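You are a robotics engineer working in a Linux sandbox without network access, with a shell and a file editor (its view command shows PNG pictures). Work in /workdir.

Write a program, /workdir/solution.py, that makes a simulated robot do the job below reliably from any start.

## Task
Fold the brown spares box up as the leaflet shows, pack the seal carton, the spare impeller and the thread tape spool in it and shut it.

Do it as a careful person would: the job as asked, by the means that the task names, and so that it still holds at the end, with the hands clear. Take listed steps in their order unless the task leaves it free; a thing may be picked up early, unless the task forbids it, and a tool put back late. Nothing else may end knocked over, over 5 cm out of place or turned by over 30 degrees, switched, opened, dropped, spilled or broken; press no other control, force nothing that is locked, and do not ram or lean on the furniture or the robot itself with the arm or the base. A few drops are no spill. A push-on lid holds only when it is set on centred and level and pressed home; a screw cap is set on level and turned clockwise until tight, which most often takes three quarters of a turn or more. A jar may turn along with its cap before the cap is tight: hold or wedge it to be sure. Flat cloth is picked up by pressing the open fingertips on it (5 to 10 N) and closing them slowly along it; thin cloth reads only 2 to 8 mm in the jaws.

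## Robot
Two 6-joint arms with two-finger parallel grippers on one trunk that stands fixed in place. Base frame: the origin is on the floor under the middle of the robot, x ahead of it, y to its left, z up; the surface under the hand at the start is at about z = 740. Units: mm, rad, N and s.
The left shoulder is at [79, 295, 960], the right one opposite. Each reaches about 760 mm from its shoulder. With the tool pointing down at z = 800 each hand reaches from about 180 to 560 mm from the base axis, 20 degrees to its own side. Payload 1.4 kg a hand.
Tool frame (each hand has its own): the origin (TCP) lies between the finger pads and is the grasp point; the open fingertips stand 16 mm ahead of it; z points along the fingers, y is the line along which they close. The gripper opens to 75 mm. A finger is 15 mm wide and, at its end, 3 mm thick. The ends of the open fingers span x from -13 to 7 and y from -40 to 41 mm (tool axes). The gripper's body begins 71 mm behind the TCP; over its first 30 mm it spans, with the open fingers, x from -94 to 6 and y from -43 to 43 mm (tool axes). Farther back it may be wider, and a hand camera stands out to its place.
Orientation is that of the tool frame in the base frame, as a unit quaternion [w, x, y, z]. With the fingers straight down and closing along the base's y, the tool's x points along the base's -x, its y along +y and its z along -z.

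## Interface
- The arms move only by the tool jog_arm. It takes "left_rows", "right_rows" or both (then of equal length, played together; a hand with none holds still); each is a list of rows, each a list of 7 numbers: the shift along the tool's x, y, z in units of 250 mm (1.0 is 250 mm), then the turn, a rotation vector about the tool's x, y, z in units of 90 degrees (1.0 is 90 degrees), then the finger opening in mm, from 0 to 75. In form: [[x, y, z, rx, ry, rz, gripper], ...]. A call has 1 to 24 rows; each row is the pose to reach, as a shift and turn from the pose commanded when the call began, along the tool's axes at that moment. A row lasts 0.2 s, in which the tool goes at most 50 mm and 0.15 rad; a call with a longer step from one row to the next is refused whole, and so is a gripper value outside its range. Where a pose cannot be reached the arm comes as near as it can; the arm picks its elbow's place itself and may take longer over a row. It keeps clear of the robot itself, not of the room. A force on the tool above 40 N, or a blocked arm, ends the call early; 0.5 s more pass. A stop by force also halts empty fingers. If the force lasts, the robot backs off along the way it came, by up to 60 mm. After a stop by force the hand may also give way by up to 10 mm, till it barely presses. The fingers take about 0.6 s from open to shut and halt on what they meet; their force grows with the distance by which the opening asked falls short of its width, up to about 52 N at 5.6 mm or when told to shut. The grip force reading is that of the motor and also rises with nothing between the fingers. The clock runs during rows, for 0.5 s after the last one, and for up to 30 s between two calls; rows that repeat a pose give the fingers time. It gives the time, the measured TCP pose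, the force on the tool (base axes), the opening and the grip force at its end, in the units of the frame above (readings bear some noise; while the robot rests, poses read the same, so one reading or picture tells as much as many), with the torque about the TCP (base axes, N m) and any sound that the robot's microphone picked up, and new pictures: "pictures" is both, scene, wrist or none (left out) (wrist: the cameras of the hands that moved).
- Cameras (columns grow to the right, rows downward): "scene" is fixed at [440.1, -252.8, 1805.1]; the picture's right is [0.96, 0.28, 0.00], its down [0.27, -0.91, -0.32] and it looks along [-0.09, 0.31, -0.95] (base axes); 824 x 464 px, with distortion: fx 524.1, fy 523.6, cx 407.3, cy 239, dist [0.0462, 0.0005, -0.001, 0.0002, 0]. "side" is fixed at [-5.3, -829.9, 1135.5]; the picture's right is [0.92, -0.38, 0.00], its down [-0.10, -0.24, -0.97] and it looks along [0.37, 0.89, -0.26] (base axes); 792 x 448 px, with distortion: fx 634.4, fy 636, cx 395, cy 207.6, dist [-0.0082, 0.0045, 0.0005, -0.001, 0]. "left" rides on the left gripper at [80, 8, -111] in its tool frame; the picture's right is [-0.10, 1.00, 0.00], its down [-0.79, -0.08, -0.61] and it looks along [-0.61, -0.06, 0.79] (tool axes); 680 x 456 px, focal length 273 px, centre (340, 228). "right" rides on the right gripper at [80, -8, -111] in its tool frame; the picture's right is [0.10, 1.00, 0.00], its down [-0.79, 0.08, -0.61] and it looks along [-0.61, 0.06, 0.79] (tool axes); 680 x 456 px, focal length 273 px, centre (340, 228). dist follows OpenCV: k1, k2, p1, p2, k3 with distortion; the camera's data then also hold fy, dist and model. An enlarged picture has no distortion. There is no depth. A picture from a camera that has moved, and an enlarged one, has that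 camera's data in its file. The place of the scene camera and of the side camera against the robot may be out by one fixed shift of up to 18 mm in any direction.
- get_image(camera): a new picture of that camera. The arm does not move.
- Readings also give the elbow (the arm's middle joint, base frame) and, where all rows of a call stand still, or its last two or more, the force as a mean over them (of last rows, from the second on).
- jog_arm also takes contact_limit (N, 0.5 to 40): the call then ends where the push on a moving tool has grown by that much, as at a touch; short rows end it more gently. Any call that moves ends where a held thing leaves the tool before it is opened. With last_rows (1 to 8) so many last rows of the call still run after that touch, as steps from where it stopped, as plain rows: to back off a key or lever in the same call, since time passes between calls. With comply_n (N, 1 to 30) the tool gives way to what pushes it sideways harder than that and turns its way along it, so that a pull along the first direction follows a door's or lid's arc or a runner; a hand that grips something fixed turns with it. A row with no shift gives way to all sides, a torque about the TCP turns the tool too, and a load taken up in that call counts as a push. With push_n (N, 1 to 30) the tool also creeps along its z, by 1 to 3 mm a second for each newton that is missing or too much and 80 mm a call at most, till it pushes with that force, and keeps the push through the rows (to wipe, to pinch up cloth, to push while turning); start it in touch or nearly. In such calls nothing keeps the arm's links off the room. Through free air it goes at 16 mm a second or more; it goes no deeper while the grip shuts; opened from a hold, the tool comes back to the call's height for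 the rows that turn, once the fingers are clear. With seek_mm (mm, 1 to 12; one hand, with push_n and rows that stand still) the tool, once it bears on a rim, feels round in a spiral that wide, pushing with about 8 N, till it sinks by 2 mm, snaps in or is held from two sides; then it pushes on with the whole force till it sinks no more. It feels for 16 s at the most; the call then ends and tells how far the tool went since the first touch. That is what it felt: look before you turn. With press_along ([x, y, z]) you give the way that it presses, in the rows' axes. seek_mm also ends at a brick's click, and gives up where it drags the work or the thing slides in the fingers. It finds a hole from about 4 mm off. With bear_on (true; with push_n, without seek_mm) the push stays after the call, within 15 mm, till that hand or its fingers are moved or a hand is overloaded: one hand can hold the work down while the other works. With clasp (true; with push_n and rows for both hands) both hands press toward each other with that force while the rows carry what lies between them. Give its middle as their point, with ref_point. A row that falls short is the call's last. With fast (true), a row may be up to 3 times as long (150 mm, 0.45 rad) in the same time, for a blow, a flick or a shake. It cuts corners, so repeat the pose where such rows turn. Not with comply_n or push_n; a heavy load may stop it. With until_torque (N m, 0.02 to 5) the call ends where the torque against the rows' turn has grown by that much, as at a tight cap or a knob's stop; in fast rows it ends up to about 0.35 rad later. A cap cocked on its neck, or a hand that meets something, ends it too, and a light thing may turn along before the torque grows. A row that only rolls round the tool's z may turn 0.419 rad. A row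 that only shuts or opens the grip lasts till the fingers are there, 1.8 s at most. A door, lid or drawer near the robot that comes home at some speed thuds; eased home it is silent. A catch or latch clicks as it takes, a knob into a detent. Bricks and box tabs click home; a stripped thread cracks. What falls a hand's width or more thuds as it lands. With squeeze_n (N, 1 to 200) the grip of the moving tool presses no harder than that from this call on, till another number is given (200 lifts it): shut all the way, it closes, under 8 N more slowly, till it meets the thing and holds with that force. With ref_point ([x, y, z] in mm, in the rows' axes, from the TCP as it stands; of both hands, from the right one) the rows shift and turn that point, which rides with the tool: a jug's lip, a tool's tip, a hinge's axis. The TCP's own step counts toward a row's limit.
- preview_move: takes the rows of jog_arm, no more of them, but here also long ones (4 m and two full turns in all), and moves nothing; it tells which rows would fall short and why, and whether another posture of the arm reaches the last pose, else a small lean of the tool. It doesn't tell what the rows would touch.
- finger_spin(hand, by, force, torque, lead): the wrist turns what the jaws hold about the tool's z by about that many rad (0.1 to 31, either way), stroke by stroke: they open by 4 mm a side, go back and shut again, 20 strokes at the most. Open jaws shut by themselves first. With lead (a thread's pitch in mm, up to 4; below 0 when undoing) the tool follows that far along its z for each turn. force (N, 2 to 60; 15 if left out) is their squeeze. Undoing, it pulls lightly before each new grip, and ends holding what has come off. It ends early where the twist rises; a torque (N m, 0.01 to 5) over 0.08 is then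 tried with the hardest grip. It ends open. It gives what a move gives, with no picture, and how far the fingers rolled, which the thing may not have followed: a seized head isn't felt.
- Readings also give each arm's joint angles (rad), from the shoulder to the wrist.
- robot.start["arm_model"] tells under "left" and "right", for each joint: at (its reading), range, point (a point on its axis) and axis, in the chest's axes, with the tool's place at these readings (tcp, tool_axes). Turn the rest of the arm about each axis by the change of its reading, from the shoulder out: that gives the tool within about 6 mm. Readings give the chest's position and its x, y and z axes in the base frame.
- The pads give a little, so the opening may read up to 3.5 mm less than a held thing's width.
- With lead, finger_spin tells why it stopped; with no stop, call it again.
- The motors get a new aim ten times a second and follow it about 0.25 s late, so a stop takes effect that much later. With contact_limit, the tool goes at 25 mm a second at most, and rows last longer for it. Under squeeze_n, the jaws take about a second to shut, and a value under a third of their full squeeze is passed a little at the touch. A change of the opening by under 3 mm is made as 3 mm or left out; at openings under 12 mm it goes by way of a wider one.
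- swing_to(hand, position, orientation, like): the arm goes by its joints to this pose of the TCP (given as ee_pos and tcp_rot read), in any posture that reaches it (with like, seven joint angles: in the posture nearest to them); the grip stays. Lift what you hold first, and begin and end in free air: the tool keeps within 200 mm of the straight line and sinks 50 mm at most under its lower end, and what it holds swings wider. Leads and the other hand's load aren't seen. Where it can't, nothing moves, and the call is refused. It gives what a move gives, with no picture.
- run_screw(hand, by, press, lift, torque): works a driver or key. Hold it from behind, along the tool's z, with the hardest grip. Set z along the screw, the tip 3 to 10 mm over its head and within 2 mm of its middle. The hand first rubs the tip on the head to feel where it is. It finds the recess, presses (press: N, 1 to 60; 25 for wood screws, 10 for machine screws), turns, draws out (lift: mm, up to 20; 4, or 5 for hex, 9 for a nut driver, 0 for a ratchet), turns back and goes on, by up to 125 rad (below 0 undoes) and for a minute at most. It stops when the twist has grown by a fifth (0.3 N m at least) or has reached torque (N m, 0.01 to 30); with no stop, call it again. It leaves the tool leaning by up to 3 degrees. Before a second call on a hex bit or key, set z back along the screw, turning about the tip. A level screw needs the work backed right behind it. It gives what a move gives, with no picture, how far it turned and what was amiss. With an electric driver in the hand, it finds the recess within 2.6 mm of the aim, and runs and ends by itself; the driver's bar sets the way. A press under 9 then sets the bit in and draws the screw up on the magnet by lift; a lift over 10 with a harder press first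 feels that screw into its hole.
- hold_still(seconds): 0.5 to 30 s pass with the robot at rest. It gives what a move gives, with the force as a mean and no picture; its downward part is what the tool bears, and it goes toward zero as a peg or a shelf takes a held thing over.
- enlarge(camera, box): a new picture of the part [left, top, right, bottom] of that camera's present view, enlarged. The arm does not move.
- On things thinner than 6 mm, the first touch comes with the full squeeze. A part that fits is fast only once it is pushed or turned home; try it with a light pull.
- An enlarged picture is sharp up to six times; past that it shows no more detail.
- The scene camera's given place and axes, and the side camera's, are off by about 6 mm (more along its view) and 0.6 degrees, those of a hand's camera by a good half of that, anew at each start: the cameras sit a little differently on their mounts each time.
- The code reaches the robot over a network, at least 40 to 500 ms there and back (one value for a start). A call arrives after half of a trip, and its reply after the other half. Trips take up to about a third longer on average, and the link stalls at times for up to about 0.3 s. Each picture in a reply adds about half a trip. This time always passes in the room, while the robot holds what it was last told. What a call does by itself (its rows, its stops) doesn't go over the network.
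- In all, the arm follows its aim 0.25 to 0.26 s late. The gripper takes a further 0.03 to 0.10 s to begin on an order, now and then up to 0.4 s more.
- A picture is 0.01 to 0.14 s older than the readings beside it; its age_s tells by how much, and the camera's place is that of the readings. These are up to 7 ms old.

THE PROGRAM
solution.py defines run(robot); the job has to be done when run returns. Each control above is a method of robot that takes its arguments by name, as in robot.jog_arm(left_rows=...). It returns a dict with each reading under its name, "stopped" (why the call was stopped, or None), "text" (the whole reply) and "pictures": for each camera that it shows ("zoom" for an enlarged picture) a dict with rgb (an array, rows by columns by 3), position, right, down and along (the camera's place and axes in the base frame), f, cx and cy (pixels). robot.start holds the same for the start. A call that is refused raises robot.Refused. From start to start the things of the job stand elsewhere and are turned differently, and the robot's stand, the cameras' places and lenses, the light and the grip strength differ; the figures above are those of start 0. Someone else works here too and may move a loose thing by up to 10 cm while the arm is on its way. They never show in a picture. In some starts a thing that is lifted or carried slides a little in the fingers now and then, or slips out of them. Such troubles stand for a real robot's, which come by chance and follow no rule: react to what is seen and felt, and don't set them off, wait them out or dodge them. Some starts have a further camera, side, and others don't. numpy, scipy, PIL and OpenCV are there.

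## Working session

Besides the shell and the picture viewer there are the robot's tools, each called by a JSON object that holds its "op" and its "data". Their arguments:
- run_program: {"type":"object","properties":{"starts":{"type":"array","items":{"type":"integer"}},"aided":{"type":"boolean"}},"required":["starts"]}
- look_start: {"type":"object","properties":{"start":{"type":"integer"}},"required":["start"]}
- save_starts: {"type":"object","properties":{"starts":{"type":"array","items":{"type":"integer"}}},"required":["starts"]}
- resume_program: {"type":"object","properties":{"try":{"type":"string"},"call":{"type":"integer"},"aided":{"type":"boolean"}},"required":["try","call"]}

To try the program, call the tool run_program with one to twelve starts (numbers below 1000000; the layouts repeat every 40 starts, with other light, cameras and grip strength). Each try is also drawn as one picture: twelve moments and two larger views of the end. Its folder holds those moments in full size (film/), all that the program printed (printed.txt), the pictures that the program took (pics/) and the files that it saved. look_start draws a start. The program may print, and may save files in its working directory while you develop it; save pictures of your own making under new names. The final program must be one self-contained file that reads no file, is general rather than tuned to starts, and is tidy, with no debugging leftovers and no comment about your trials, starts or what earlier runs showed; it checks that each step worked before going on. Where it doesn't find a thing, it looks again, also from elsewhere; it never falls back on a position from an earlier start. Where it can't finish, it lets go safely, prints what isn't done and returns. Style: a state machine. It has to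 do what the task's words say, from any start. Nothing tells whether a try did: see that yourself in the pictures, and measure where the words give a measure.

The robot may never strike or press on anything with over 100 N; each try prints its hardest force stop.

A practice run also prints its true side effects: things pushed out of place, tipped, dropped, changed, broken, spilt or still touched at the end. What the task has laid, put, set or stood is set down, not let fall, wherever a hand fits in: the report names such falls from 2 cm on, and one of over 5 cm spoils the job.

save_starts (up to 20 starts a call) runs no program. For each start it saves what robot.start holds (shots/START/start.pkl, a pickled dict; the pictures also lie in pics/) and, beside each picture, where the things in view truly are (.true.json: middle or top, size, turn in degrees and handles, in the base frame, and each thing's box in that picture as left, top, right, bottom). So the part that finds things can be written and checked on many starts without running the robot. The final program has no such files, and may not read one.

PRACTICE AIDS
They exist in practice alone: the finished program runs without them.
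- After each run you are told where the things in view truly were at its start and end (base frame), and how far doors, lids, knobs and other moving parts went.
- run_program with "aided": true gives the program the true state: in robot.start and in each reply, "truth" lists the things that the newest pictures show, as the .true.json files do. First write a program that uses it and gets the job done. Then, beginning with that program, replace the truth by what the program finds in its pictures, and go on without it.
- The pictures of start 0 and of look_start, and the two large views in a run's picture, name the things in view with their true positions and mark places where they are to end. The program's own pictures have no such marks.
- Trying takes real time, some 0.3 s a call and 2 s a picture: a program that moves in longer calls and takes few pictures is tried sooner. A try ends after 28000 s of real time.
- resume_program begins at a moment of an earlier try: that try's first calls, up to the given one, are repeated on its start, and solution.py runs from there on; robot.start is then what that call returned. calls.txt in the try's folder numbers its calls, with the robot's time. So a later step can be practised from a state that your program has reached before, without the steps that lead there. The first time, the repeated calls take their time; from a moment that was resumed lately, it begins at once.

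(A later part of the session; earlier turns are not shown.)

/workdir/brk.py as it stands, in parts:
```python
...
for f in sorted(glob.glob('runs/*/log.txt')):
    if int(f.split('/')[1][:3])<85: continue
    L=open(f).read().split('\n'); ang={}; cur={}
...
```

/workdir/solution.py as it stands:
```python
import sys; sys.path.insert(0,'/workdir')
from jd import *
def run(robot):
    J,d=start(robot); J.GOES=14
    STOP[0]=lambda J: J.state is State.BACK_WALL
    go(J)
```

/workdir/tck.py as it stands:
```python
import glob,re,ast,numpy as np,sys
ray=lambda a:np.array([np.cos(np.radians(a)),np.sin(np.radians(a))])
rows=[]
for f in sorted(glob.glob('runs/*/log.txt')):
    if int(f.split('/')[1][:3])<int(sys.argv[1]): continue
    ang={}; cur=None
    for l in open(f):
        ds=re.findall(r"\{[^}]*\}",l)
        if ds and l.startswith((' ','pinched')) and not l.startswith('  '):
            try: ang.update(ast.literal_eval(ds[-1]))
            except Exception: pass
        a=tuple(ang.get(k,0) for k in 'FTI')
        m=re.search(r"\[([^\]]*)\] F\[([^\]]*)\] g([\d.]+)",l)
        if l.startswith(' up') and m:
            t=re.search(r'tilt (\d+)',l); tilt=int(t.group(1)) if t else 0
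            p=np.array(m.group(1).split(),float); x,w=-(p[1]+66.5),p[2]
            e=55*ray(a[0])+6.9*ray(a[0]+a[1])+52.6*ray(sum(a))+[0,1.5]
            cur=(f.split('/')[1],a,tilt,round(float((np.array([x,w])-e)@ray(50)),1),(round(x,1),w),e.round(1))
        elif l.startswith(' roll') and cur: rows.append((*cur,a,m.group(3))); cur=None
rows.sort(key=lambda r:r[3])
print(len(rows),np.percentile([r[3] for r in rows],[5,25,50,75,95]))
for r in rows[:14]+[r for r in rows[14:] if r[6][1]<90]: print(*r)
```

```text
truly, parts that move: brown spares box back wall turns from 90 (shut) to 0 (open) degrees: -0 at the start, -1 to 5.3 on the way, -0.2 at the end; brown spares box left back ear turns from 90 (shut) to 0 (open) degrees: 0 at the start, -20.1 to 147.8 on the way, 87.4 at the end; brown spares box lid turns from 90 (shut) to 0 (open) degrees: -0 at the start, -0.2 to 3.1 on the way, 0.2 at the end; brown spares box left lid wing turns from 90 (shut) to 0 (open) degrees: 0 at the start, 0 to 0.4 on the way, 0.3 at the end; brown spares box left side turns from 90 (shut) to 0 (open) degrees: -0 at the start, -0 to 145.1 on the way, 88.7 at the end; brown spares box lid flap turns from 90 (shut) to 0 (open) degrees: 0 at the start, 0 to 0.1 on the way, 0.1 at the end; brown spares box right back ear turns from 90 (shut) to 0 (open) degrees: 0 at the start, -25.3 to 147.9 on the way, 87.4 at the end; brown spares box right lid wing turns from 90 (shut) to 0 (open) degrees: 0 at the start, 0 to 0.8 on the way, 0.6 at the end

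start 269: the program ran to its end; ended at 1038 s after 513 calls; force stops 0; side effects: none; picture: runs/130_start269/film.png
truly, at the start (base frame, mm): brown spares box middle [522.0, 209.0, 741.0], turned -172.0 degrees; seal carton middle [505.0, -199.0, 752.0], turned -45.0 degrees; brown spares box inside top [522.0, 207.0, 743.0], turned -172.0 degrees; spare impeller middle [391.0, -98.0, 751.0], turned -19.0 degrees; thread tape spool middle [367.0, 20.0, 749.0], turned -147.0 degrees; brown spares box right side middle [409.0, 192.0, 741.0], turned to -0.0 degrees (shut 90.0, open 0.0); brown spares box right back ear middle [422.0, 101.0, 741.0], turned to 0.0 degrees (shut 90.0, open 0.0); brown spares box right front ear middle [396.0, 284.0, 741.0], turned to -0.0 degrees (shut 90.0, open 0.0); brown spares box right lid wing middle [447.0, 10.0, 741.0], turned to 0.0 degrees (shut 90.0, open 0.0); brown spares box back wall middle [535.0, 115.0, 741.0], turned to -0.0 degrees (shut 90.0, open 0.0); brown spares box front wall middle [508.0, 302.0, 741.0], turned to -0.0 degrees (shut 90.0, open 0.0); brown spares box lid middle [548.0, 27.0, 741.0], turned to -0.0 degrees (shut 90.0, open 0.0); brown spares box lid flap middle [560.0, -56.0, 741.0], turned to -0.0 degrees (shut 90.0, open 0.0); brown spares box wall top middle [504.0, 332.0, 741.0], turned to -0.0 degrees (shut 90.0, open 0.0); brown spares box inner wall middle [499.0, 363.0, 741.0], turned to -0.0 degrees (shut 90.0, open 0.0); brown spares box left side middle [635.0, 225.0, 741.0], turned to -0.0 degrees (shut 90.0, open 0.0)
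truly, at the end (base frame, mm): brown spares box middle [477.0, 256.0, 742.0], turned 174.0 degrees; seal carton middle [505.0, -199.0, 752.0], turned -45.0 degrees; brown spares box inside top [477.0, 254.0, 743.0], turned 174.0 degrees; spare impeller middle [391.0, -98.0, 751.0], turned -19.0 degrees; brown spares box wall top middle [484.0, 319.0, 797.0], turned to 80.0 degrees (shut 90.0, open 0.0); brown spares box lid middle [457.0, 74.0, 741.0], turned to 0.3 degrees (shut 90.0, open 0.0); brown spares box inner wall middle [484.0, 315.0, 771.0], turned to 99.1 degrees (shut 90.0, open 0.0); brown spares box front wall middle [484.0, 322.0, 769.0], turned to 89.6 degrees (shut 90.0, open 0.0); brown spares box back wall middle [467.0, 162.0, 742.0], turned to -0.5 degrees (shut 90.0, open 0.0); brown spares box right front ear middle [427.0, 325.0, 769.0], turned to 89.6 degrees (shut 90.0, open 0.0); brown spares box right lid wing middle [355.0, 82.0, 742.0], turned to 0.4 degrees (shut 90.0, open 0.0); brown spares box lid flap middle [447.0, -10.0, 742.0], turned to 0.0 degrees (shut 90.0, open 0.0); brown spares box right back ear middle [413.0, 198.0, 770.0], turned to 87.2 degrees (shut 90.0, open 0.0); brown spares box left lid wing middle [558.0, 59.0, 742.0], turned to 0.7 degrees (shut 90.0, open 0.0); brown spares box left back ear middle [527.0, 185.0, 769.0], turned to 87.5 degrees (shut 90.0, open 0.0); brown spares box right side middle [391.0, 265.0, 769.0], turned to 89.5 degrees (shut 90.0, open 0.0)
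truly, parts that move: brown spares box right side turns from 90 (shut) to 0 (open) degrees: -0 at the start, -0 to 145.7 on the way, 89.5 at the end; brown spares box right back ear turns from 90 (shut) to 0 (open) degrees: 0 at the start, -21.7 to 147.3 on the way, 87.2 at the end; brown spares box right front ear turns from 90 (shut) to 0 (open) degrees: -0 at the start, -21.4 to 147.5 on the way, 89.6 at the end; brown spares box right lid wing turns from 90 (shut) to 0 (open) degrees: 0 at the start, 0 to 0.6 on the way, 0.4 at the end; brown spares box back wall turns from 90 (shut) to 0 (open) degrees: -0 at the start, -1.2 to 2.5 on the way, -0.5 at the end; brown spares box front wall turns from 90 (shut) to 0 (open) degrees: -0 at the start, -1.2 to 90.5 on the way, 89.6 at the end; brown spares box lid turns from 90 (shut) to 0 (open) degrees: -0 at the start, -0.1 to 2.2 on the way, 0.3 at the end; brown spares box lid flap turns from 90 (shut) to 0 (open) degrees: -0 at the start, -0 to -0 on the way, 0 at the end

start 206: the program ran to its end; ended at 1053 s after 576 calls; force stops 0; side effects: none; picture: runs/130_start206/film.png
truly, at the start (base frame, mm): brown spares box middle [446.0, 248.0, 741.0], turned 149.0 degrees; seal carton middle [429.0, -142.0, 752.0], turned 148.0 degrees; brown spares box inside top [445.0, 246.0, 743.0], turned 149.0 degrees; spare impeller middle [524.0, -93.0, 751.0], turned -35.0 degrees; thread tape spool middle [310.0, -111.0, 749.0], turned -91.0 degrees; brown spares box right back ear middle [300.0, 228.0, 741.0], turned to 0.0 degrees (shut 90.0, open 0.0); brown spares box right side middle [348.0, 307.0, 741.0], turned to -0.0 degrees (shut 90.0, open 0.0); brown spares box back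 wall middle [397.0, 167.0, 741.0], turned to -0.0 degrees (shut 90.0, open 0.0); brown spares box right lid wing middle [261.0, 142.0, 741.0], turned to 0.0 degrees (shut 90.0, open 0.0); brown spares box lid middle [350.0, 91.0, 741.0], turned to -0.0 degrees (shut 90.0, open 0.0); brown spares box right front ear middle [397.0, 386.0, 741.0], turned to -0.0 degrees (shut 90.0, open 0.0); brown spares box front wall middle [495.0, 328.0, 741.0], turned to -0.0 degrees (shut 90.0, open 0.0); brown spares box lid flap middle [306.0, 19.0, 741.0], turned to -0.0 degrees (shut 90.0, open 0.0); brown spares box left back ear middle [495.0, 110.0, 741.0], turned to 0.0 degrees (shut 90.0, open 0.0); brown spares box left lid wing middle [436.0, 36.0, 741.0], turned to 0.0 degrees (shut 90.0, open 0.0); brown spares box left side middle [543.0, 189.0, 741.0], turned to -0.0 degrees (shut 90.0, open 0.0)
truly, at the end (base frame, mm): brown spares box middle [423.0, 241.0, 742.0], turned 168.0 degrees; seal carton middle [429.0, -142.0, 752.0], turned 148.0 degrees; brown spares box inside top [422.0, 239.0, 743.0], turned 168.0 degrees; spare impeller middle [524.0, -93.0, 751.0], turned -35.0 degrees; thread tape spool middle [310.0, -111.0, 749.0], turned -91.0 degrees; brown spares box wall top middle [436.0, 303.0, 797.0], turned to 82.5 degrees (shut 90.0, open 0.0); brown spares box lid middle [383.0, 62.0, 741.0], turned to 0.7 degrees (shut 90.0, open 0.0); brown spares box inner wall middle [435.0, 300.0, 770.0], turned to 96.7 degrees (shut 90.0, open 0.0); brown spares box front wall middle [437.0, 307.0, 769.0], turned to 89.5 degrees (shut 90.0, open 0.0); brown spares box back wall middle [402.0, 149.0, 742.0], turned to -1.0 degrees (shut 90.0, open 0.0);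 brown spares box right lid wing middle [283.0, 81.0, 742.0], turned to 0.3 degrees (shut 90.0, open 0.0); brown spares box lid flap middle [365.0, -20.0, 742.0], turned to 0.0 degrees (shut 90.0, open 0.0); brown spares box right back ear middle [353.0, 190.0, 770.0], turned to 87.3 degrees (shut 90.0, open 0.0); brown spares box left lid wing middle [483.0, 37.0, 742.0], turned to 0.4 degrees (shut 90.0, open 0.0); brown spares box left back ear middle [465.0, 166.0, 770.0], turned to 88.0 degrees (shut 90.0, open 0.0); brown spares box right side middle [338.0, 260.0, 770.0], turned to 89.6 degrees (shut 90.0, open 0.0)
truly, parts that move: brown spares box right back ear turns from 90 (shut) to 0 (open) degrees: 0 at the start, -25.5 to 147.5 on the way, 87.3 at the end; brown spares box right side turns from 90 (shut) to 0 (open) degrees: -0 at the start, -0 to 147 on the way, 89.6 at the end; brown spares box back wall turns from 90 (shut) to 0 (open) degrees: -0 at the start, -1.7 to 4.2 on the way, -1 at the end; brown spares box right lid wing turns from 90 (shut) to 0 (open) degrees: 0 at the start, 0 to 0.3 on the way, 0.3 at the end; brown spares box lid turns from 90 (shut) to 0 (open) degrees: -0 at the start, -0.2 to 3.1 on the way, 0.7 at the end; brown spares box right front ear turns from 90 (shut) to 0 (open) degrees: -0 at the start, -25.2 to 147.4 on the way, 89.6 at the end; brown spares box front wall turns from 90 (shut) to 0 (open) degrees: -0 at the start, -1.2 to 90.5 on the way, 89.5 at the end; brown spares box lid flap turns from 90 (shut) to 0 (open) degrees: -0 at the start, -0 to 0.1 on the way, 0 at the end
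While standing the sides up: the edge of panel R does not come up.

start 203: the program ran to its end; ended at 1136 s after 488 calls; force stops 0; side effects: none; picture: runs/130_start203/film.png
truly, at the start (base frame, mm): brown spares box middle [381.0, 242.0, 741.0], turned 157.0 degrees; seal carton middle [512.0, 16.0, 752.0], turned 56.0 degrees; brown spares box inside top [380.0, 241.0, 743.0], turned 157.0 degrees; spare impeller middle [319.0, -114.0, 751.0], turned -46.0 degrees; thread tape spool middle [477.0, -163.0, 749.0], turned -96.0 degrees; brown spares box back wall middle [345.0, 155.0, 741.0], turned to -0.0 degrees (shut 90.0, open 0.0); brown spares box right back ear middle [240.0, 200.0, 741.0], turned to 0.0 degrees (shut 90.0, open 0.0); brown spares box right side middle [275.0, 286.0, 741.0], turned to -0.0 degrees (shut 90.0, open 0.0); brown spares box lid middle [311.0, 73.0, 741.0], turned to -0.0 degrees (shut 90.0, open 0.0); brown spares box left back ear middle [451.0, 113.0, 741.0], turned to 0.0 degrees (shut 90.0, open 0.0); brown spares box front wall middle [417.0, 329.0, 741.0], turned to -0.0 degrees (shut 90.0, open 0.0); brown spares box left side middle [486.0, 199.0, 741.0], turned to -0.0 degrees (shut 90.0, open 0.0); brown spares box right lid wing middle [215.0, 110.0, 741.0], turned to 0.0 degrees (shut 90.0, open 0.0); brown spares box right front ear middle [311.0, 372.0, 741.0], turned to -0.0 degrees (shut 90.0, open 0.0); brown spares box wall top middle [429.0, 358.0, 741.0], turned to -0.0 degrees (shut 90.0, open 0.0); brown spares box left lid wing middle [404.0, 31.0, 741.0], turned to 0.0 degrees (shut 90.0, open 0.0)
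truly, at the end (base frame, mm): brown spares box middle [387.0, 236.0, 742.0], turned 160.0 degrees; seal carton middle [512.0, 16.0, 752.0], turned 56.0 degrees; brown spares box inside top [387.0, 234.0, 743.0], turned 160.0 degrees; spare impeller middle [319.0, -114.0, 751.0], turned -46.0 degrees; thread tape spool middle [477.0, -163.0, 749.0], turned -96.0 degrees; brown spares box wall top middle [409.0, 295.0, 797.0], turned to 81.1 degrees (shut 90.0, open 0.0); brown spares box lid middle [325.0, 63.0, 741.0], turned to 0.3 degrees (shut 90.0, open 0.0); brown spares box inner wall middle [407.0, 292.0, 770.0], turned to 98.1 degrees (shut 90.0, open 0.0); brown spares box front wall middle [410.0, 298.0, 769.0], turned to 89.6 degrees (shut 90.0, open 0.0); brown spares box back wall middle [355.0, 147.0, 742.0], turned to -0.4 degrees (shut 90.0, open 0.0); brown spares box right front ear middle [354.0, 315.0, 770.0], turned to 89.6 degrees (shut 90.0, open 0.0); brown spares box left front ear middle [462.0, 276.0, 769.0], turned to 89.6 degrees (shut 90.0, open 0.0); brown spares box right lid wing middle [227.0, 95.0, 742.0], turned to 0.3 degrees (shut 90.0, open 0.0); brown spares box lid flap middle [296.0, -16.0, 742.0], turned to 0.1 degrees (shut 90.0, open 0.0); brown spares box right back ear middle [311.0, 194.0, 770.0], turned to 87.1 degrees (shut 90.0, open 0.0); brown spares box left lid wing middle [420.0, 26.0, 742.0], turned to 0.5 degrees (shut 90.0, open 0.0)
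truly, parts that move: brown spares box back wall turns from 90 (shut) to 0 (open) degrees: -0 at the start, -1.1 to 2.6 on the way, -0.4 at the end; brown spares box right back ear turns from 90 (shut) to 0 (open) degrees: 0 at the start, -22.5 to 147.2 on the way, 87.1 at the end; brown spares box right side turns from 90 (shut) to 0 (open) degrees: -0 at the start, -0 to 146 on the way, 88.7 at the end; brown spares box lid turns from 90 (shut) to 0 (open) degrees: -0 at the start, -0.1 to 2.2 on the way, 0.3 at the end; brown spares box left back ear turns from 90 (shut) to 0 (open) degrees: 0 at the start, -34.6 to 148 on the way, 87.8 at the end; brown spares box front wall turns from 90 (shut) to 0 (open) degrees: -0 at the start, -0.8 to 90.5 on the way, 89.6 at the end; brown spares box left side turns from 90 (shut) to 0 (open) degrees: -0 at the start, -0 to 149.8 on the way, 90 at the end; brown spares box right lid wing turns from 90 (shut) to 0 (open) degrees: 0 at the start, 0 to 0.3 on the way, 0.3 at the end

start 279: the program ran to its end; ended at 1170 s after 627 calls; force stops 0; side effects: none; picture: runs/130_start279/film.png
truly, at the start (base frame, mm): brown spares box middle [456.0, 173.0, 741.0], turned 8.0 degrees; seal carton middle [354.0, -123.0, 752.0], turned 108.0 degrees; brown spares box inside top [456.0, 175.0, 743.0], turned 8.0 degrees; spare impeller middle [515.0, -71.0, 751.0], turned 11.0 degrees; thread tape spool middle [687.0, -180.0, 749.0], turned 145.0 degrees; brown spares box left side middle [343.0, 157.0, 741.0], turned to -0.0 degrees (shut 90.0, open 0.0); brown spares box left front ear middle [356.0, 65.0, 741.0], turned to -0.0 degrees (shut 90.0, open 0.0); brown spares box left back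 ear middle [330.0, 248.0, 741.0], turned to 0.0 degrees (shut 90.0, open 0.0); brown spares box front wall middle [469.0, 80.0, 741.0], turned to -0.0 degrees (shut 90.0, open 0.0); brown spares box back wall middle [442.0, 266.0, 741.0], turned to -0.0 degrees (shut 90.0, open 0.0); brown spares box wall top middle [474.0, 49.0, 741.0], turned to -0.0 degrees (shut 90.0, open 0.0); brown spares box left lid wing middle [328.0, 343.0, 741.0], turned to 0.0 degrees (shut 90.0, open 0.0); brown spares box inner wall middle [478.0, 19.0, 741.0], turned to -0.0 degrees (shut 90.0, open 0.0); brown spares box lid middle [429.0, 354.0, 741.0], turned to -0.0 degrees (shut 90.0, open 0.0); brown spares box right side middle [569.0, 190.0, 741.0], turned to -0.0 degrees (shut 90.0, open 0.0); brown spares box right front ear middle [582.0, 98.0, 741.0], turned to -0.0 degrees (shut 90.0, open 0.0)
truly, at the end (base frame, mm): brown spares box middle [432.0, 243.0, 742.0], turned 169.0 degrees; seal carton middle [354.0, -123.0, 752.0], turned 108.0 degrees; brown spares box inside top [432.0, 241.0, 743.0], turned 169.0 degrees; spare impeller middle [515.0, -71.0, 751.0], turned 11.0 degrees; thread tape spool middle [687.0, -180.0, 749.0], turned 145.0 degrees; brown spares box wall top middle [444.0, 305.0, 797.0], turned to 79.9 degrees (shut 90.0, open 0.0); brown spares box lid middle [398.0, 63.0, 741.0], turned to 0.5 degrees (shut 90.0, open 0.0); brown spares box inner wall middle [443.0, 301.0, 771.0], turned to 99.2 degrees (shut 90.0, open 0.0); brown spares box front wall middle [445.0, 308.0, 769.0], turned to 89.6 degrees (shut 90.0, open 0.0); brown spares box back wall middle [414.0, 150.0, 742.0], turned to -0.8 degrees (shut 90.0, open 0.0); brown spares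 box right lid wing middle [296.0, 79.0, 742.0], turned to 0.4 degrees (shut 90.0, open 0.0); brown spares box right back ear middle [364.0, 190.0, 769.0], turned to 87.5 degrees (shut 90.0, open 0.0); brown spares box lid flap middle [382.0, -20.0, 742.0], turned to 0.0 degrees (shut 90.0, open 0.0); brown spares box left lid wing middle [498.0, 40.0, 742.0], turned to 0.2 degrees (shut 90.0, open 0.0); brown spares box left back ear middle [477.0, 169.0, 770.0], turned to 87.8 degrees (shut 90.0, open 0.0); brown spares box right side middle [347.0, 259.0, 769.0], turned to 90.0 degrees (shut 90.0, open 0.0)
truly, parts that move: brown spares box left side turns from 90 (shut) to 0 (open) degrees: -0 at the start, -0 to 145.5 on the way, 90.4 at the end; brown spares box left front ear turns from 90 (shut) to 0 (open) degrees: -0 at the start, -21 to 148.7 on the way, 89.6 at the end; brown spares box left back ear turns from 90 (shut) to 0 (open) degrees: 0 at the start, -21.2 to 147.8 on the way, 87.8 at the end; brown spares box front wall turns from 90 (shut) to 0 (open) degrees: -0 at the start, -0.6 to 90.5 on the way, 89.6 at the end; brown spares box back wall turns from 90 (shut) to 0 (open) degrees: -0 at the start, -1.8 to 2 on the way, -0.8 at the end; brown spares box wall top turns from 90 (shut) to 0 (open) degrees: -0 at the start, -1.4 to 98 on the way, 79.9 at the end; brown spares box left lid wing turns from 90 (shut) to 0 (open) degrees: 0 at the start, 0 to 0.2 on the way, 0.2 at the end; brown spares box inner wall turns from 90 (shut) to 0 (open) degrees: -0 at the start, -0 to 109.2 on the way, 99.2 at the end

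start 223: the program ran to its end; ended at 1383 s after 689 calls; force stops 0; side effects: none; picture: runs/130_start223/film.png
truly, at the start (base frame, mm): brown spares box middle [446.0, 151.0, 741.0], turned -26.0 degrees; seal carton middle [529.0, -100.0, 752.0], turned -119.0 degrees; brown spares box inside top [447.0, 153.0, 743.0], turned -26.0 degrees; spare impeller middle [600.0, 0.0, 751.0], turned -1.0 degrees; thread tape spool middle [344.0, -114.0, 749.0], turned 172.0 degrees; brown spares box inner wall middle [378.0, 11.0, 741.0], turned to -0.0 degrees (shut 90.0, open 0.0); brown spares box left side middle [343.0, 201.0, 741.0], turned to -0.0 degrees (shut 90.0, open 0.0); brown spares box wall top middle [392.0, 39.0, 741.0], turned to -0.0 degrees (shut 90.0, open 0.0); brown spares box left front ear middle [303.0, 118.0, 741.0], turned to -0.0 degrees (shut 90.0, open 0.0); brown spares box left back ear middle [384.0, 284.0, 741.0], turned to 0.0 degrees (shut 90.0, open 0.0); brown spares box front wall middle [405.0, 66.0, 741.0], turned to -0.0 degrees (shut 90.0, open 0.0); brown spares box back wall middle [487.0, 236.0, 741.0], turned to -0.0 degrees (shut 90.0, open 0.0); brown spares box right front ear middle [508.0, 18.0, 741.0], turned to -0.0 degrees (shut 90.0, open 0.0); brown spares box left lid wing middle [435.0, 364.0, 741.0], turned to 0.0 degrees (shut 90.0, open 0.0); brown spares box lid middle [526.0, 316.0, 741.0], turned to -0.0 degrees (shut 90.0, open 0.0); brown spares box right side middle [549.0, 102.0, 741.0], turned to -0.0 degrees (shut 90.0, open 0.0)
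truly, at the end (base frame, mm): brown spares box middle [409.0, 304.0, 742.0], turned -162.0 degrees; seal carton middle [529.0, -100.0, 752.0], turned -119.0 degrees; brown spares box inside top [409.0, 302.0, 743.0], turned -162.0 degrees; spare impeller middle [600.0, 0.0, 751.0], turned -1.0 degrees; thread tape spool middle [344.0, -114.0, 749.0], turned 172.0 degrees; brown spares box wall top middle [389.0, 364.0, 797.0], turned to 87.3 degrees (shut 90.0, open 0.0); brown spares box lid middle [465.0, 129.0, 741.0], turned to 0.1 degrees (shut 90.0, open 0.0); brown spares box inner wall middle [390.0, 361.0, 770.0], turned to 92.0 degrees (shut 90.0, open 0.0); brown spares box front wall middle [388.0, 368.0, 769.0], turned to 89.5 degrees (shut 90.0, open 0.0); brown spares box back wall middle [437.0, 214.0, 742.0], turned to -0.1 degrees (shut 90.0, open 0.0); brown spares box right front ear middle [334.0, 347.0, 769.0], turned to 89.6 degrees (shut 90.0, open 0.0); brown spares box right back ear middle [374.0, 224.0, 769.0], turned to 86.0 degrees (shut 90.0, open 0.0); brown spares box right lid wing middle [368.0, 95.0, 742.0], turned to 0.4 degrees (shut 90.0, open 0.0); brown spares box left back ear middle [483.0, 260.0, 769.0], turned to 87.3 degrees (shut 90.0, open 0.0); brown spares box lid flap middle [491.0, 49.0, 742.0], turned to 0.1 degrees (shut 90.0, open 0.0); brown spares box left lid wing middle [563.0, 158.0, 742.0], turned to 0.4 degrees (shut 90.0, open 0.0)
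truly, parts that move: brown spares box inner wall turns from 90 (shut) to 0 (open) degrees: -0 at the start, -0 to 107.1 on the way, 92 at the end; brown spares box left side turns from 90 (shut) to 0 (open) degrees: -0 at the start, -0 to 146.2 on the way, 89.2 at the end; brown spares box wall top turns from 90 (shut) to 0 (open) degrees: -0 at the start, -1.4 to 97.4 on the way, 87.3 at the end; brown spares box left front ear turns from 90 (shut) to 0 (open) degrees: -0 at the start, -22.8 to 147.7 on the way, 89.6 at the end; brown spares box left back ear turns from 90 (shut) to 0 (open) degrees: 0 at the start, -23.1 to 147.6 on the way, 87.3 at the end; brown spares box front wall turns from 90 (shut) to 0 (open) degrees: -0 at the start, -0.9 to 90.1 on the way, 89.5 at the end; brown spares box back wall turns from 90 (shut) to 0 (open) degrees: -0 at the start, -2.3 to 3.1 on the way, -0.1 at the end; brown spares box right front ear turns from 90 (shut) to 0 (open) degrees: -0 at the start, -24.1 to 147.8 on the way, 89.6 at the end

start 270: the program ran to its end; ended at 1117 s after 468 calls; force stops 0; side effects: none; picture: runs/130_start270/film.png
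truly, at the start (base frame, mm): brown spares box middle [515.0, 197.0, 741.0], turned -156.0 degrees; seal carton middle [398.0, -28.0, 752.0], turned 117.0 degrees; brown spares box inside top [516.0, 196.0, 743.0], turned -156.0 degrees; spare impeller middle [440.0, -151.0, 751.0], turned -142.0 degrees; thread tape spool middle [747.0, -69.0, 749.0], turned 166.0 degrees; brown spares box right side middle [411.0, 151.0, 741.0], turned to -0.0 degrees (shut 90.0, open 0.0); brown spares box right front ear middle [374.0, 236.0, 741.0], turned to -0.0 degrees (shut 90.0, open 0.0); brown spares box right back ear middle [449.0, 67.0, 741.0], turned to 0.0 degrees (shut 90.0, open 0.0); brown spares box front wall middle [477.0, 284.0, 741.0], turned to -0.0 degrees (shut 90.0, open 0.0); brown spares box wall top middle [465.0, 312.0, 741.0], turned to -0.0 degrees (shut 90.0, open 0.0); brown spares box right lid wing middle [497.0, -14.0, 741.0], turned to 0.0 degrees (shut 90.0, open 0.0); brown spares box inner wall middle [452.0, 340.0, 741.0], turned to -0.0 degrees (shut 90.0, open 0.0); brown spares box back wall middle [554.0, 111.0, 741.0], turned to -0.0 degrees (shut 90.0, open 0.0); brown spares box lid middle [590.0, 30.0, 741.0], turned to -0.0 degrees (shut 90.0, open 0.0); brown spares box left side middle [620.0, 244.0, 741.0], turned to -0.0 degrees (shut 90.0, open 0.0); brown spares box left front ear middle [582.0, 328.0, 741.0], turned to -0.0 degrees (shut 90.0, open 0.0)
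truly, at the end (base frame, mm): brown spares box middle [466.0, 238.0, 742.0], turned 171.0 degrees; seal carton middle [417.0, -315.0, 752.0], turned -4.0 degrees; brown spares box inside top [466.0, 236.0, 743.0], turned 171.0 degrees; spare impeller middle [440.0, -151.0, 751.0], turned -142.0 degrees; thread tape spool middle [747.0, -69.0, 749.0], turned 166.0 degrees; brown spares box wall top middle [475.0, 301.0, 797.0], turned to 80.0 degrees (shut 90.0, open 0.0); brown spares box lid middle [439.0, 57.0, 742.0], turned to 0.1 degrees (shut 90.0, open 0.0); brown spares box inner wall middle [475.0, 297.0, 771.0], turned to 99.2 degrees (shut 90.0, open 0.0); brown spares box front wall middle [476.0, 304.0, 769.0], turned to 89.6 degrees (shut 90.0, open 0.0); brown spares box back wall middle [452.0, 145.0, 742.0], turned to -0.1 degrees (shut 90.0, open 0.0); brown spares box right back ear middle [400.0, 183.0, 769.0], turned to 87.4 degrees (shut 90.0, open 0.0); brown spares box left back ear middle [513.0, 166.0, 769.0], turned to 87.7 degrees (shut 90.0, open 0.0); brown spares box right lid wing middle [337.0, 69.0, 742.0], turned to 0.3 degrees (shut 90.0, open 0.0); brown spares box left lid wing middle [539.0, 38.0, 742.0], turned to 0.5 degrees (shut 90.0, open 0.0); brown spares box lid flap middle [426.0, -27.0, 742.0], turned to 0.1 degrees (shut 90.0, open 0.0); brown spares box right side middle [380.0, 251.0, 769.0], turned to 89.8 degrees (shut 90.0, open 0.0)
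truly, parts that move: brown spares box right side turns from 90 (shut) to 0 (open) degrees: -0 at the start, -0 to 146.1 on the way, 89.8 at the end; brown spares box right front ear turns from 90 (shut) to 0 (open) degrees: -0 at the start, -22.6 to 147.8 on the way, 90.5 at the end; brown spares box right back ear turns from 90 (shut) to 0 (open) degrees: 0 at the start, -22.8 to 147.4 on the way, 87.4 at the end; brown spares box front wall turns from 90 (shut) to 0 (open) degrees: -0 at the start, -0.6 to 90.6 on the way, 89.6 at the end; brown spares box wall top turns from 90 (shut) to 0 (open) degrees: -0 at the start, -1.3 to 96.8 on the way, 80 at the end; brown spares box right lid wing turns from 90 (shut) to 0 (open) degrees: 0 at the start, 0 to 0.5 on the way, 0.3 at the end; brown spares box inner wall turns from 90 (shut) to 0 (open) degrees: -0 at the start, -0 to 110.5 on the way, 99.2 at the end; brown spares box back wall turns from 90 (shut) to 0 (open) degrees: -0 at the start, -1.2 to 4.1 on the way, -0.1 at the end

start 323: the program ran to its end; ended at 873 s after 418 calls; force stops 0; side effects: none; picture: runs/130_start323/film.png
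truly, at the start (base frame, mm): brown spares box middle [381.0, 243.0, 741.0], turned 158.0 degrees; seal carton middle [512.0, 16.0, 752.0], turned 56.0 degrees; brown spares box inside top [380.0, 241.0, 743.0], turned 158.0 degrees; spare impeller middle [319.0, -114.0, 751.0], turned -46.0 degrees; thread tape spool middle [477.0, -163.0, 749.0], turned -96.0 degrees; brown spares box lid flap middle [278.0, -5.0, 741.0], turned to -0.0 degrees (shut 90.0, open 0.0); brown spares box back wall middle [345.0, 155.0, 741.0], turned to -0.0 degrees (shut 90.0, open 0.0); brown spares box front wall middle [417.0, 330.0, 741.0], turned to -0.0 degrees (shut 90.0, open 0.0); brown spares box right side middle [275.0, 286.0, 741.0], turned to -0.0 degrees (shut 90.0, open 0.0); brown spares box left side middle [486.0, 199.0, 741.0], turned to -0.0 degrees (shut 90.0, open 0.0); brown spares box wall top middle [429.0, 358.0, 741.0], turned to -0.0 degrees (shut 90.0, open 0.0); brown spares box left lid wing middle [404.0, 31.0, 741.0], turned to 0.0 degrees (shut 90.0, open 0.0); brown spares box right back ear middle [240.0, 201.0, 741.0], turned to 0.0 degrees (shut 90.0, open 0.0); brown spares box left back ear middle [451.0, 113.0, 741.0], turned to 0.0 degrees (shut 90.0, open 0.0); brown spares box right front ear middle [311.0, 372.0, 741.0], turned to -0.0 degrees (shut 90.0, open 0.0); brown spares box lid middle [311.0, 73.0, 741.0], turned to -0.0 degrees (shut 90.0, open 0.0)
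truly, at the end (base frame, mm): brown spares box middle [327.0, 297.0, 742.0], turned 160.0 degrees; seal carton middle [512.0, 16.0, 752.0], turned 56.0 degrees; brown spares box inside top [327.0, 295.0, 743.0], turned 160.0 degrees; spare impeller middle [319.0, -114.0, 751.0], turned -46.0 degrees; thread tape spool middle [477.0, -163.0, 749.0], turned -96.0 degrees; brown spares box wall top middle [349.0, 357.0, 797.0], turned to 80.1 degrees (shut 90.0, open 0.0); brown spares box lid middle [264.0, 125.0, 741.0], turned to 0.6 degrees (shut 90.0, open 0.0); brown spares box inner wall middle [348.0, 353.0, 771.0], turned to 99.1 degrees (shut 90.0, open 0.0); brown spares box front wall middle [350.0, 360.0, 769.0], turned to 89.6 degrees (shut 90.0, open 0.0); brown spares box back wall middle [295.0, 208.0, 742.0], turned to -0.8 degrees (shut 90.0, open 0.0); brown spares box right front ear middle [295.0, 376.0, 769.0], turned to 89.6 degrees (shut 90.0, open 0.0); brown spares box left back ear middle [359.0, 217.0, 770.0], turned to 87.5 degrees (shut 90.0, open 0.0); brown spares box right back ear middle [251.0, 256.0, 770.0], turned to 87.3 degrees (shut 90.0, open 0.0); brown spares box left lid wing middle [359.0, 87.0, 742.0], turned to 0.5 degrees (shut 90.0, open 0.0); brown spares box right lid wing middle [167.0, 157.0, 742.0], turned to 0.2 degrees (shut 90.0, open 0.0); brown spares box lid flap middle [235.0, 46.0, 742.0], turned to 0.0 degrees (shut 90.0, open 0.0)
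truly, parts that move: brown spares box lid flap turns from 90 (shut) to 0 (open) degrees: -0 at the start, -0 to -0 on the way, 0 at the end; brown spares box back wall turns from 90 (shut) to 0 (open) degrees: -0 at the start, -0.9 to 3.8 on the way, -0.8 at the end; brown spares box front wall turns from 90 (shut) to 0 (open) degrees: -0 at the start, -1 to 90.5 on the way, 89.6 at the end; brown spares box right side turns from 90 (shut) to 0 (open) degrees: -0 at the start, -0 to 146.9 on the way, 89.5 at the end; brown spares box left side turns from 90 (shut) to 0 (open) degrees: -0 at the start, -0 to 148.8 on the way, 89.7 at the end; brown spares box wall top turns from 90 (shut) to 0 (open) degrees: -0 at the start, -1.9 to 97.4 on the way, 80.1 at the end; brown spares box left lid wing turns from 90 (shut) to 0 (open) degrees: 0 at the start, 0 to 0.8 on the way, 0.5 at the end; brown spares box right back ear turns from 90 (shut) to 0 (open) degrees: 0 at the start, -25.3 to 147.1 on the way, 87.3 at the end

start 328: the program ran to its end; ended at 1441 s after 626 calls; force stops 0; side effects: none; picture: runs/130_start328/film.png
truly, at the start (base frame, mm): brown spares box middle [289.0, 144.0, 741.0], turned -2.0 degrees; seal carton middle [404.0, -82.0, 752.0], turned -87.0 degrees; brown spares box inside top [289.0, 146.0, 743.0], turned -2.0 degrees; spare impeller middle [283.0, -108.0, 751.0], turned 29.0 degrees; thread tape spool middle [533.0, -60.0, 749.0], turned 134.0 degrees; brown spares box inner wall middle [283.0, -11.0, 741.0], turned to -0.0 degrees (shut 90.0, open 0.0); brown spares box wall top middle [284.0, 19.0, 741.0], turned to -0.0 degrees (shut 90.0, open 0.0); brown spares box front wall middle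 [285.0, 50.0, 741.0], turned to -0.0 degrees (shut 90.0, open 0.0); brown spares box right front ear middle [399.0, 47.0, 741.0], turned to -0.0 degrees (shut 90.0, open 0.0); brown spares box left front ear middle [171.0, 56.0, 741.0], turned to -0.0 degrees (shut 90.0, open 0.0); brown spares box left side middle [175.0, 149.0, 741.0], turned to -0.0 degrees (shut 90.0, open 0.0); brown spares box back wall middle [293.0, 238.0, 741.0], turned to -0.0 degrees (shut 90.0, open 0.0); brown spares box right side middle [403.0, 139.0, 741.0], turned to -0.0 degrees (shut 90.0, open 0.0); brown spares box left back ear middle [179.0, 241.0, 741.0], turned to 0.0 degrees (shut 90.0, open 0.0); brown spares box right back ear middle [407.0, 232.0, 741.0], turned to 0.0 degrees (shut 90.0, open 0.0); brown spares box lid middle [297.0, 327.0, 741.0], turned to -0.0 degrees (shut 90.0, open 0.0)
truly, at the end (base frame, mm): brown spares box middle [354.0, 51.0, 742.0], turned -171.0 degrees; seal carton middle [268.0, -319.0, 752.0], turned -2.0 degrees; brown spares box inside top [354.0, 49.0, 743.0], turned -171.0 degrees; spare impeller middle [471.0, -325.0, 751.0], turned 101.0 degrees; thread tape spool middle [373.0, -322.0, 749.0], turned -139.0 degrees; brown spares box wall top middle [344.0, 114.0, 797.0], turned to 81.6 degrees (shut 90.0, open 0.0); brown spares box lid middle [382.0, -130.0, 741.0], turned to 0.6 degrees (shut 90.0, open 0.0); brown spares box inner wall middle [345.0, 110.0, 770.0], turned to 97.6 degrees (shut 90.0, open 0.0); brown spares box front wall middle [344.0, 117.0, 769.0], turned to 89.5 degrees (shut 90.0, open 0.0); brown spares box back wall middle [368.0, -42.0, 742.0], turned to -0.9 degrees (shut 90.0, open 0.0); brown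 spares box right front ear middle [288.0, 105.0, 769.0], turned to 89.6 degrees (shut 90.0, open 0.0); brown spares box left front ear middle [401.0, 122.0, 769.0], turned to 89.6 degrees (shut 90.0, open 0.0); brown spares box right back ear middle [307.0, -21.0, 770.0], turned to 87.2 degrees (shut 90.0, open 0.0); brown spares box right lid wing middle [281.0, -149.0, 742.0], turned to 0.4 degrees (shut 90.0, open 0.0); brown spares box left back ear middle [420.0, -4.0, 770.0], turned to 87.6 degrees (shut 90.0, open 0.0); brown spares box lid flap middle [394.0, -214.0, 742.0], turned to 0.1 degrees (shut 90.0, open 0.0)
truly, parts that move: brown spares box inner wall turns from 90 (shut) to 0 (open) degrees: -0 at the start, -0.5 to 109.4 on the way, 97.6 at the end; brown spares box wall top turns from 90 (shut) to 0 (open) degrees: -0 at the start, -1.4 to 97.5 on the way, 81.6 at the end; brown spares box front wall turns from 90 (shut) to 0 (open) degrees: -0 at the start, -0.9 to 90.5 on the way, 89.5 at the end; brown spares box right front ear turns from 90 (shut) to 0 (open) degrees: -0 at the start, -29.5 to 147.4 on the way, 89.6 at the end; brown spares box left front ear turns from 90 (shut) to 0 (open) degrees: -0 at the start, -27.8 to 147.5 on the way, 89.6 at the end; brown spares box left side turns from 90 (shut) to 0 (open) degrees: -0 at the start, -0 to 147.9 on the way, 89.8 at the end; brown spares box back wall turns from 90 (shut) to 0 (open) degrees: -0 at the start, -1.9 to 4.5 on the way, -0.9 at the end; brown spares box right side turns from 90 (shut) to 0 (open) degrees: -0 at the start, -0 to 148.8 on the way, 89.8 at the end

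start 350: the program ran to its end; ended at 1227 s after 586 calls; force stops 0; side effects: none; picture: runs/130_start350/film.png
truly, at the start (base frame, mm): brown spares box middle [515.0, 197.0, 741.0], turned -156.0 degrees; seal carton middle [398.0, -28.0, 752.0], turned 117.0 degrees; brown spares box inside top [516.0, 196.0, 743.0], turned -156.0 degrees; spare impeller middle [440.0, -151.0, 751.0], turned -142.0 degrees; thread tape spool middle [747.0, -69.0, 749.0], turned 166.0 degrees; brown spares box right front ear middle [374.0, 236.0, 741.0], turned to -0.0 degrees (shut 90.0, open 0.0); brown spares box right side middle [411.0, 151.0, 741.0], turned to -0.0 degrees (shut 90.0, open 0.0); brown spares box right lid wing middle [497.0, -14.0, 741.0], turned to 0.0 degrees (shut 90.0, open 0.0); brown spares box right back ear middle [449.0, 67.0, 741.0], turned to 0.0 degrees (shut 90.0, open 0.0); brown spares box front wall middle [477.0, 284.0, 741.0], turned to -0.0 degrees (shut 90.0, open 0.0); brown spares box wall top middle [465.0, 312.0, 741.0], turned to -0.0 degrees (shut 90.0, open 0.0); brown spares box inner wall middle [452.0, 340.0, 741.0], turned to -0.0 degrees (shut 90.0, open 0.0); brown spares box back wall middle [554.0, 111.0, 741.0], turned to -0.0 degrees (shut 90.0, open 0.0); brown spares box lid middle [590.0, 30.0, 741.0], turned to -0.0 degrees (shut 90.0, open 0.0); brown spares box lid flap middle [624.0, -47.0, 741.0], turned to -0.0 degrees (shut 90.0, open 0.0); brown spares box left front ear middle [582.0, 328.0, 741.0], turned to -0.0 degrees (shut 90.0, open 0.0)
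truly, at the end (base frame, mm): brown spares box middle [447.0, 317.0, 742.0], turned -180.0 degrees; seal carton middle [398.0, -28.0, 752.0], turned 117.0 degrees; brown spares box inside top [447.0, 315.0, 743.0], turned -180.0 degrees; spare impeller middle [440.0, -151.0, 751.0], turned -142.0 degrees; thread tape spool middle [747.0, -69.0, 749.0], turned 166.0 degrees; brown spares box wall top middle [447.0, 380.0, 797.0], turned to 80.0 degrees (shut 90.0, open 0.0); brown spares box lid middle [448.0, 133.0, 741.0], turned to 0.3 degrees (shut 90.0, open 0.0); brown spares box inner wall middle [447.0, 376.0, 771.0], turned to 99.1 degrees (shut 90.0, open 0.0); brown spares box front wall middle [447.0, 384.0, 769.0], turned to 89.6 degrees (shut 90.0, open 0.0); brown spares box back wall middle [448.0, 222.0, 742.0], turned to -0.5 degrees (shut 90.0, open 0.0); brown spares box right front ear middle [389.0, 380.0, 769.0], turned to 89.6 degrees (shut 90.0, open 0.0); brown spares box right lid wing middle [346.0, 130.0, 742.0], turned to 0.5 degrees (shut 90.0, open 0.0); brown spares box right back ear middle [390.0, 252.0, 769.0], turned to 87.5 degrees (shut 90.0, open 0.0); brown spares box lid flap middle [449.0, 49.0, 742.0], turned to 0.1 degrees (shut 90.0, open 0.0); brown spares box left back ear middle [505.0, 253.0, 769.0], turned to 87.6 degrees (shut 90.0, open 0.0); brown spares box left lid wing middle [551.0, 131.0, 742.0], turned to 0.3 degrees (shut 90.0, open 0.0)
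truly, parts that move: brown spares box right front ear turns from 90 (shut) to 0 (open) degrees: -0 at the start, -22.7 to 147.7 on the way, 89.6 at the end; brown spares box right side turns from 90 (shut) to 0 (open) degrees: -0 at the start, -0 to 146.1 on the way, 89.7 at the end; brown spares box right lid wing turns from 90 (shut) to 0 (open) degrees: 0 at the start, 0 to 0.7 on the way, 0.5 at the end; brown spares box right back ear turns from 90 (shut) to 0 (open) degrees: 0 at the start, -22.9 to 147.8 on the way, 87.5 at the end; brown spares box front wall turns from 90 (shut) to 0 (open) degrees: -0 at the start, -1.2 to 90.5 on the way, 89.6 at the end; brown spares box wall top turns from 90 (shut) to 0 (open) degrees: -0 at the start, -1 to 96.8 on the way, 80 at the end; brown spares box inner wall turns from 90 (shut) to 0 (open) degrees: -0 at the start, -0.4 to 110.3 on the way, 99.1 at the end; brown spares box back wall turns from 90 (shut) to 0 (open) degrees: -0 at the start, -1.1 to 3.7 on the way, -0.5 at the end
```

```bash
cd /workdir && cp cand_122.py solution.py; python tck.py 130 | cut -c1-150; sed -i 's/<85: continue/<130: continue/' brk.py && python brk.py | cut -c1-210; grep -c "^ drag" runs/130_*/log.txt | tr '\n' ' '; grep -h "^ deep" runs/130_*/log.txt | awk '{printf "%s/%s ", $2,$3}'
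```

```text
12 [ 3.39   7.3    9.3    9.625 11.84 ]
130_start350 (85.7, 49.4, 12.7) 4 2.4 (np.float64(-25.5), np.float64(75.8)) [-45.3  89.2] (89.6, 96.8, 51.7) 37.0
130_start270 (90.5, 47.8, 10.8) 2 4.2 (np.float64(-27.1), np.float64(73.7)) [-50.8  88.1] (90.5, 96.8, 53.8) 37.1
130_start223 (88.7, 50.0, 12.4) 1 6.7 (np.float64(-26.8), np.float64(75.8)) [-50.   86.5] (88.7, 97.4, 52.5) 35.8
130_start206 (90.5, 49.4, 11.7) 2 7.5 (np.float64(-27.0), np.float64(74.7)) [-52.  86.] (90.5, 97.9, 51.5) 36.4
130_start290 (90.5, 49.2, 11.6) 2 9.0 (np.float64(-26.3), np.float64(76.5)) [-51.9  86.2] (90.5, 97.8, 51.8) 35.4
130_start269 (89.1, 52.3, 13.3) 1 9.3 (np.float64(-26.7), np.float64(74.1)) [-52.1  83.3] (89.1, 97.6, 52.0) 35.4
130_start279 (90.5, 49.7, 10.1) 1 9.3 (np.float64(-26.9), np.float64(78.5)) [-51.5  87. ] (90.5, 98.0, 50.4) 35.4
130_start344 (90.5, 51.2, 10.6) 2 9.5 (np.float64(-26.9), np.float64(76.2)) [-52.5  85.2] (90.5, 97.7, 52.0) 36.0
130_start328 (90.3, 50.2, 11.1) 2 9.6 (np.float64(-27.4), np.float64(77.9)) [-51.9  85.9] (90.3, 97.5, 52.4) 35.2
130_start277 (89.8, 49.6, 14.6) 2 9.7 (np.float64(-26.4), np.float64(74.9)) [-52.3  84. ] (89.8, 97.4, 52.4) 36.1
130_start203 (90.5, 52.1, 10.7) 2 10.4 (np.float64(-27.2), np.float64(76.3)) [-53.   84.3] (90.5, 97.5, 52.2) 36.0
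130_start323 (89.2, 52.9, 12.2) 3 13.6 (np.float64(-26.8), np.float64(80.1)) [-52.1  83.5] (89.2, 97.4, 52.2) 36.1
12
130290 1 d+0.0 s+0.3 (46.4, 4.1, 6.9) top (26.0, 85.3, 12.1) [-116.2   28. ] [0.4 7. ] 2.4 ag [-70.5  57. ] rest (48.4, 49.2, 11.6)  47+-1.1,  49+-3.6,  13+-3.2 roll (90.5, 97.8, 51.8)
130270 1 d+0.0 s-0.9 (47.2, 3.8, 7.2) top (27.2, 85.4, 10.2) [-117.7   29.9] [1.6 7.2] 2.4 ag [-68.4  58.2] rest (48.7, 47.8, 10.8)  49+-1.2,  48+-3.6,  11+-3.2 roll (90.5, 96.8, 53.8)
130328 1 d+0.0 s-1.8 (43.0, 7.9, 5.3) top (25.7, 86.8, 9.6) [-114.1   27.6] [0.3 7. ] 2.2 ag [-70.2  57.2] rest (47.2, 50.2, 11.1)  48+-1.2,  49+-3.6,  13+-3.2 roll (90.3, 97.5, 52.4)
130277 3 d+0.1 s+0.5 (49.0, -1.3, 11.7) top (12.7, 88.7, 21.5) [-117.7   20.6] [0.1 3.5] 2.5 ag [-71.1  60.8] rest (41.5, 49.6, 14.6)  40+-1.2,  50+-3.6,  18+-3.3 roll (89.8, 97.4, 52.4)
130203 1 d+0.0 s-1.5 (50.3, 3.3, 3.7) top (24.4, 89.9, 9.0) [-118.3   28.1] [0.9 7.8] 2.3 ag [-70.9  58.9] rest (47.5, 52.1, 10.7)  48+-1.0,  49+-3.5,  13+-3.2 roll (90.5, 97.5, 52.2)
130279 2 d+0.6 s-1.1 (48.4, 5.2, 3.8) top (24.7, 90.4, 7.6) [-118.    27.2] [0.8 7.6] 2.4 ag [-67.9  58.2] rest (49.4, 49.7, 10.1)  49+-1.2,  48+-3.6,  12+-3.2 roll (90.5, 98.0, 50.4)
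130344 1 d+0.0 s-1.2 (46.2, 5.4, 4.2) top (22.0, 93.7, 6.8) [-117.9   25.2] [-0.   6.9] 2.4 ag [-69.2  58.3] rest (47.6, 51.2, 10.6)  49+-1.0,  49+-3.5,  12+-3.2 roll (90.5, 97.7, 52.0)
130206 6 d-0.4 s+0.6 (49.5, 1.3, 8.5) top (16.8, 94.4, 11.3) [-119.5   21.3] [0.1 2.9] 2.4 ag [-70.4  58.9] rest (47.0, 49.4, 11.7)  48+-1.2,  48+-3.6,  12+-3.3 roll (90.5, 97.9, 51.5)
130350 2 d-1.0 s+0.6 (46.0, 1.1, 10.3) top (13.2, 94.4, 14.5) [-119.    19.6] [-0.6  3. ] 2.3 ag [-70.7  59.7] rest (44.0, 49.4, 12.7)  43+-1.3,  48+-3.6,  16+-3.3 roll (89.6, 96.8, 51.7)
130223 1 d+0.0 s+0.2 (45.7, 3.3, 8.9) top (18.5, 94.6, 10.7) [-119.5   21.3] [-0.3  4.5] 2.4 ag [-68.8  57.1] rest (47.7, 50.0, 12.4)  49+-1.2,  49+-3.6,  13+-3.2 roll (88.7, 97.4, 52.5)
130323 1 d+0.0 s-0.6 (48.6, 3.0, 9.0) top (17.1, 95.0, 10.7) [-118.8   22.9] [-0.5  3.3] 2.3 ag [-70.5  59.4] rest (44.7, 52.9, 12.2)  46+-1.3,  50+-3.6,  14+-3.2 roll (89.2, 97.4, 52.2)
130269 1 d+0.0 s-0.0 (46.9, 0.2, 11.3) top (12.2, 95.7, 14.9) [-118.1   17.7] [-0.6  2.9] 2.4 ag [-71.4  58.5] rest (42.3, 52.3, 13.3)  43+-1.3,  50+-3.6,  15+-3.2 roll (89.1, 97.6, 52.0)
runs/130_start203/log.txt:1 runs/130_start206/log.txt:1 runs/130_start223/log.txt:16 runs/130_start269/log.txt:2 runs/130_start270/log.txt:2 runs/130_start277/log.txt:1 runs/130_start279/log.txt:1 runs/130_start290/log.txt:1 runs/130_start323/log.txt:1 runs/130_start328/log.txt:1 runs/130_start344/log.txt:1 runs/130_start350/log.txt:1 0/-1.48 0/-2.2 -0.95/1.72 0.06/-1.96 -0.77/2.44 0.6/-2.32 -0.41/0.55 0/0.21 0/-0.0 0/-0.94 0/-2.44 -1.07/2.09 0.13/0.52 0/0.97 0.64/-1.11 0/0.34 0/-0.55 0/-1.76 0/-1.18 0/-2.28 -0.99/0.62 
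```

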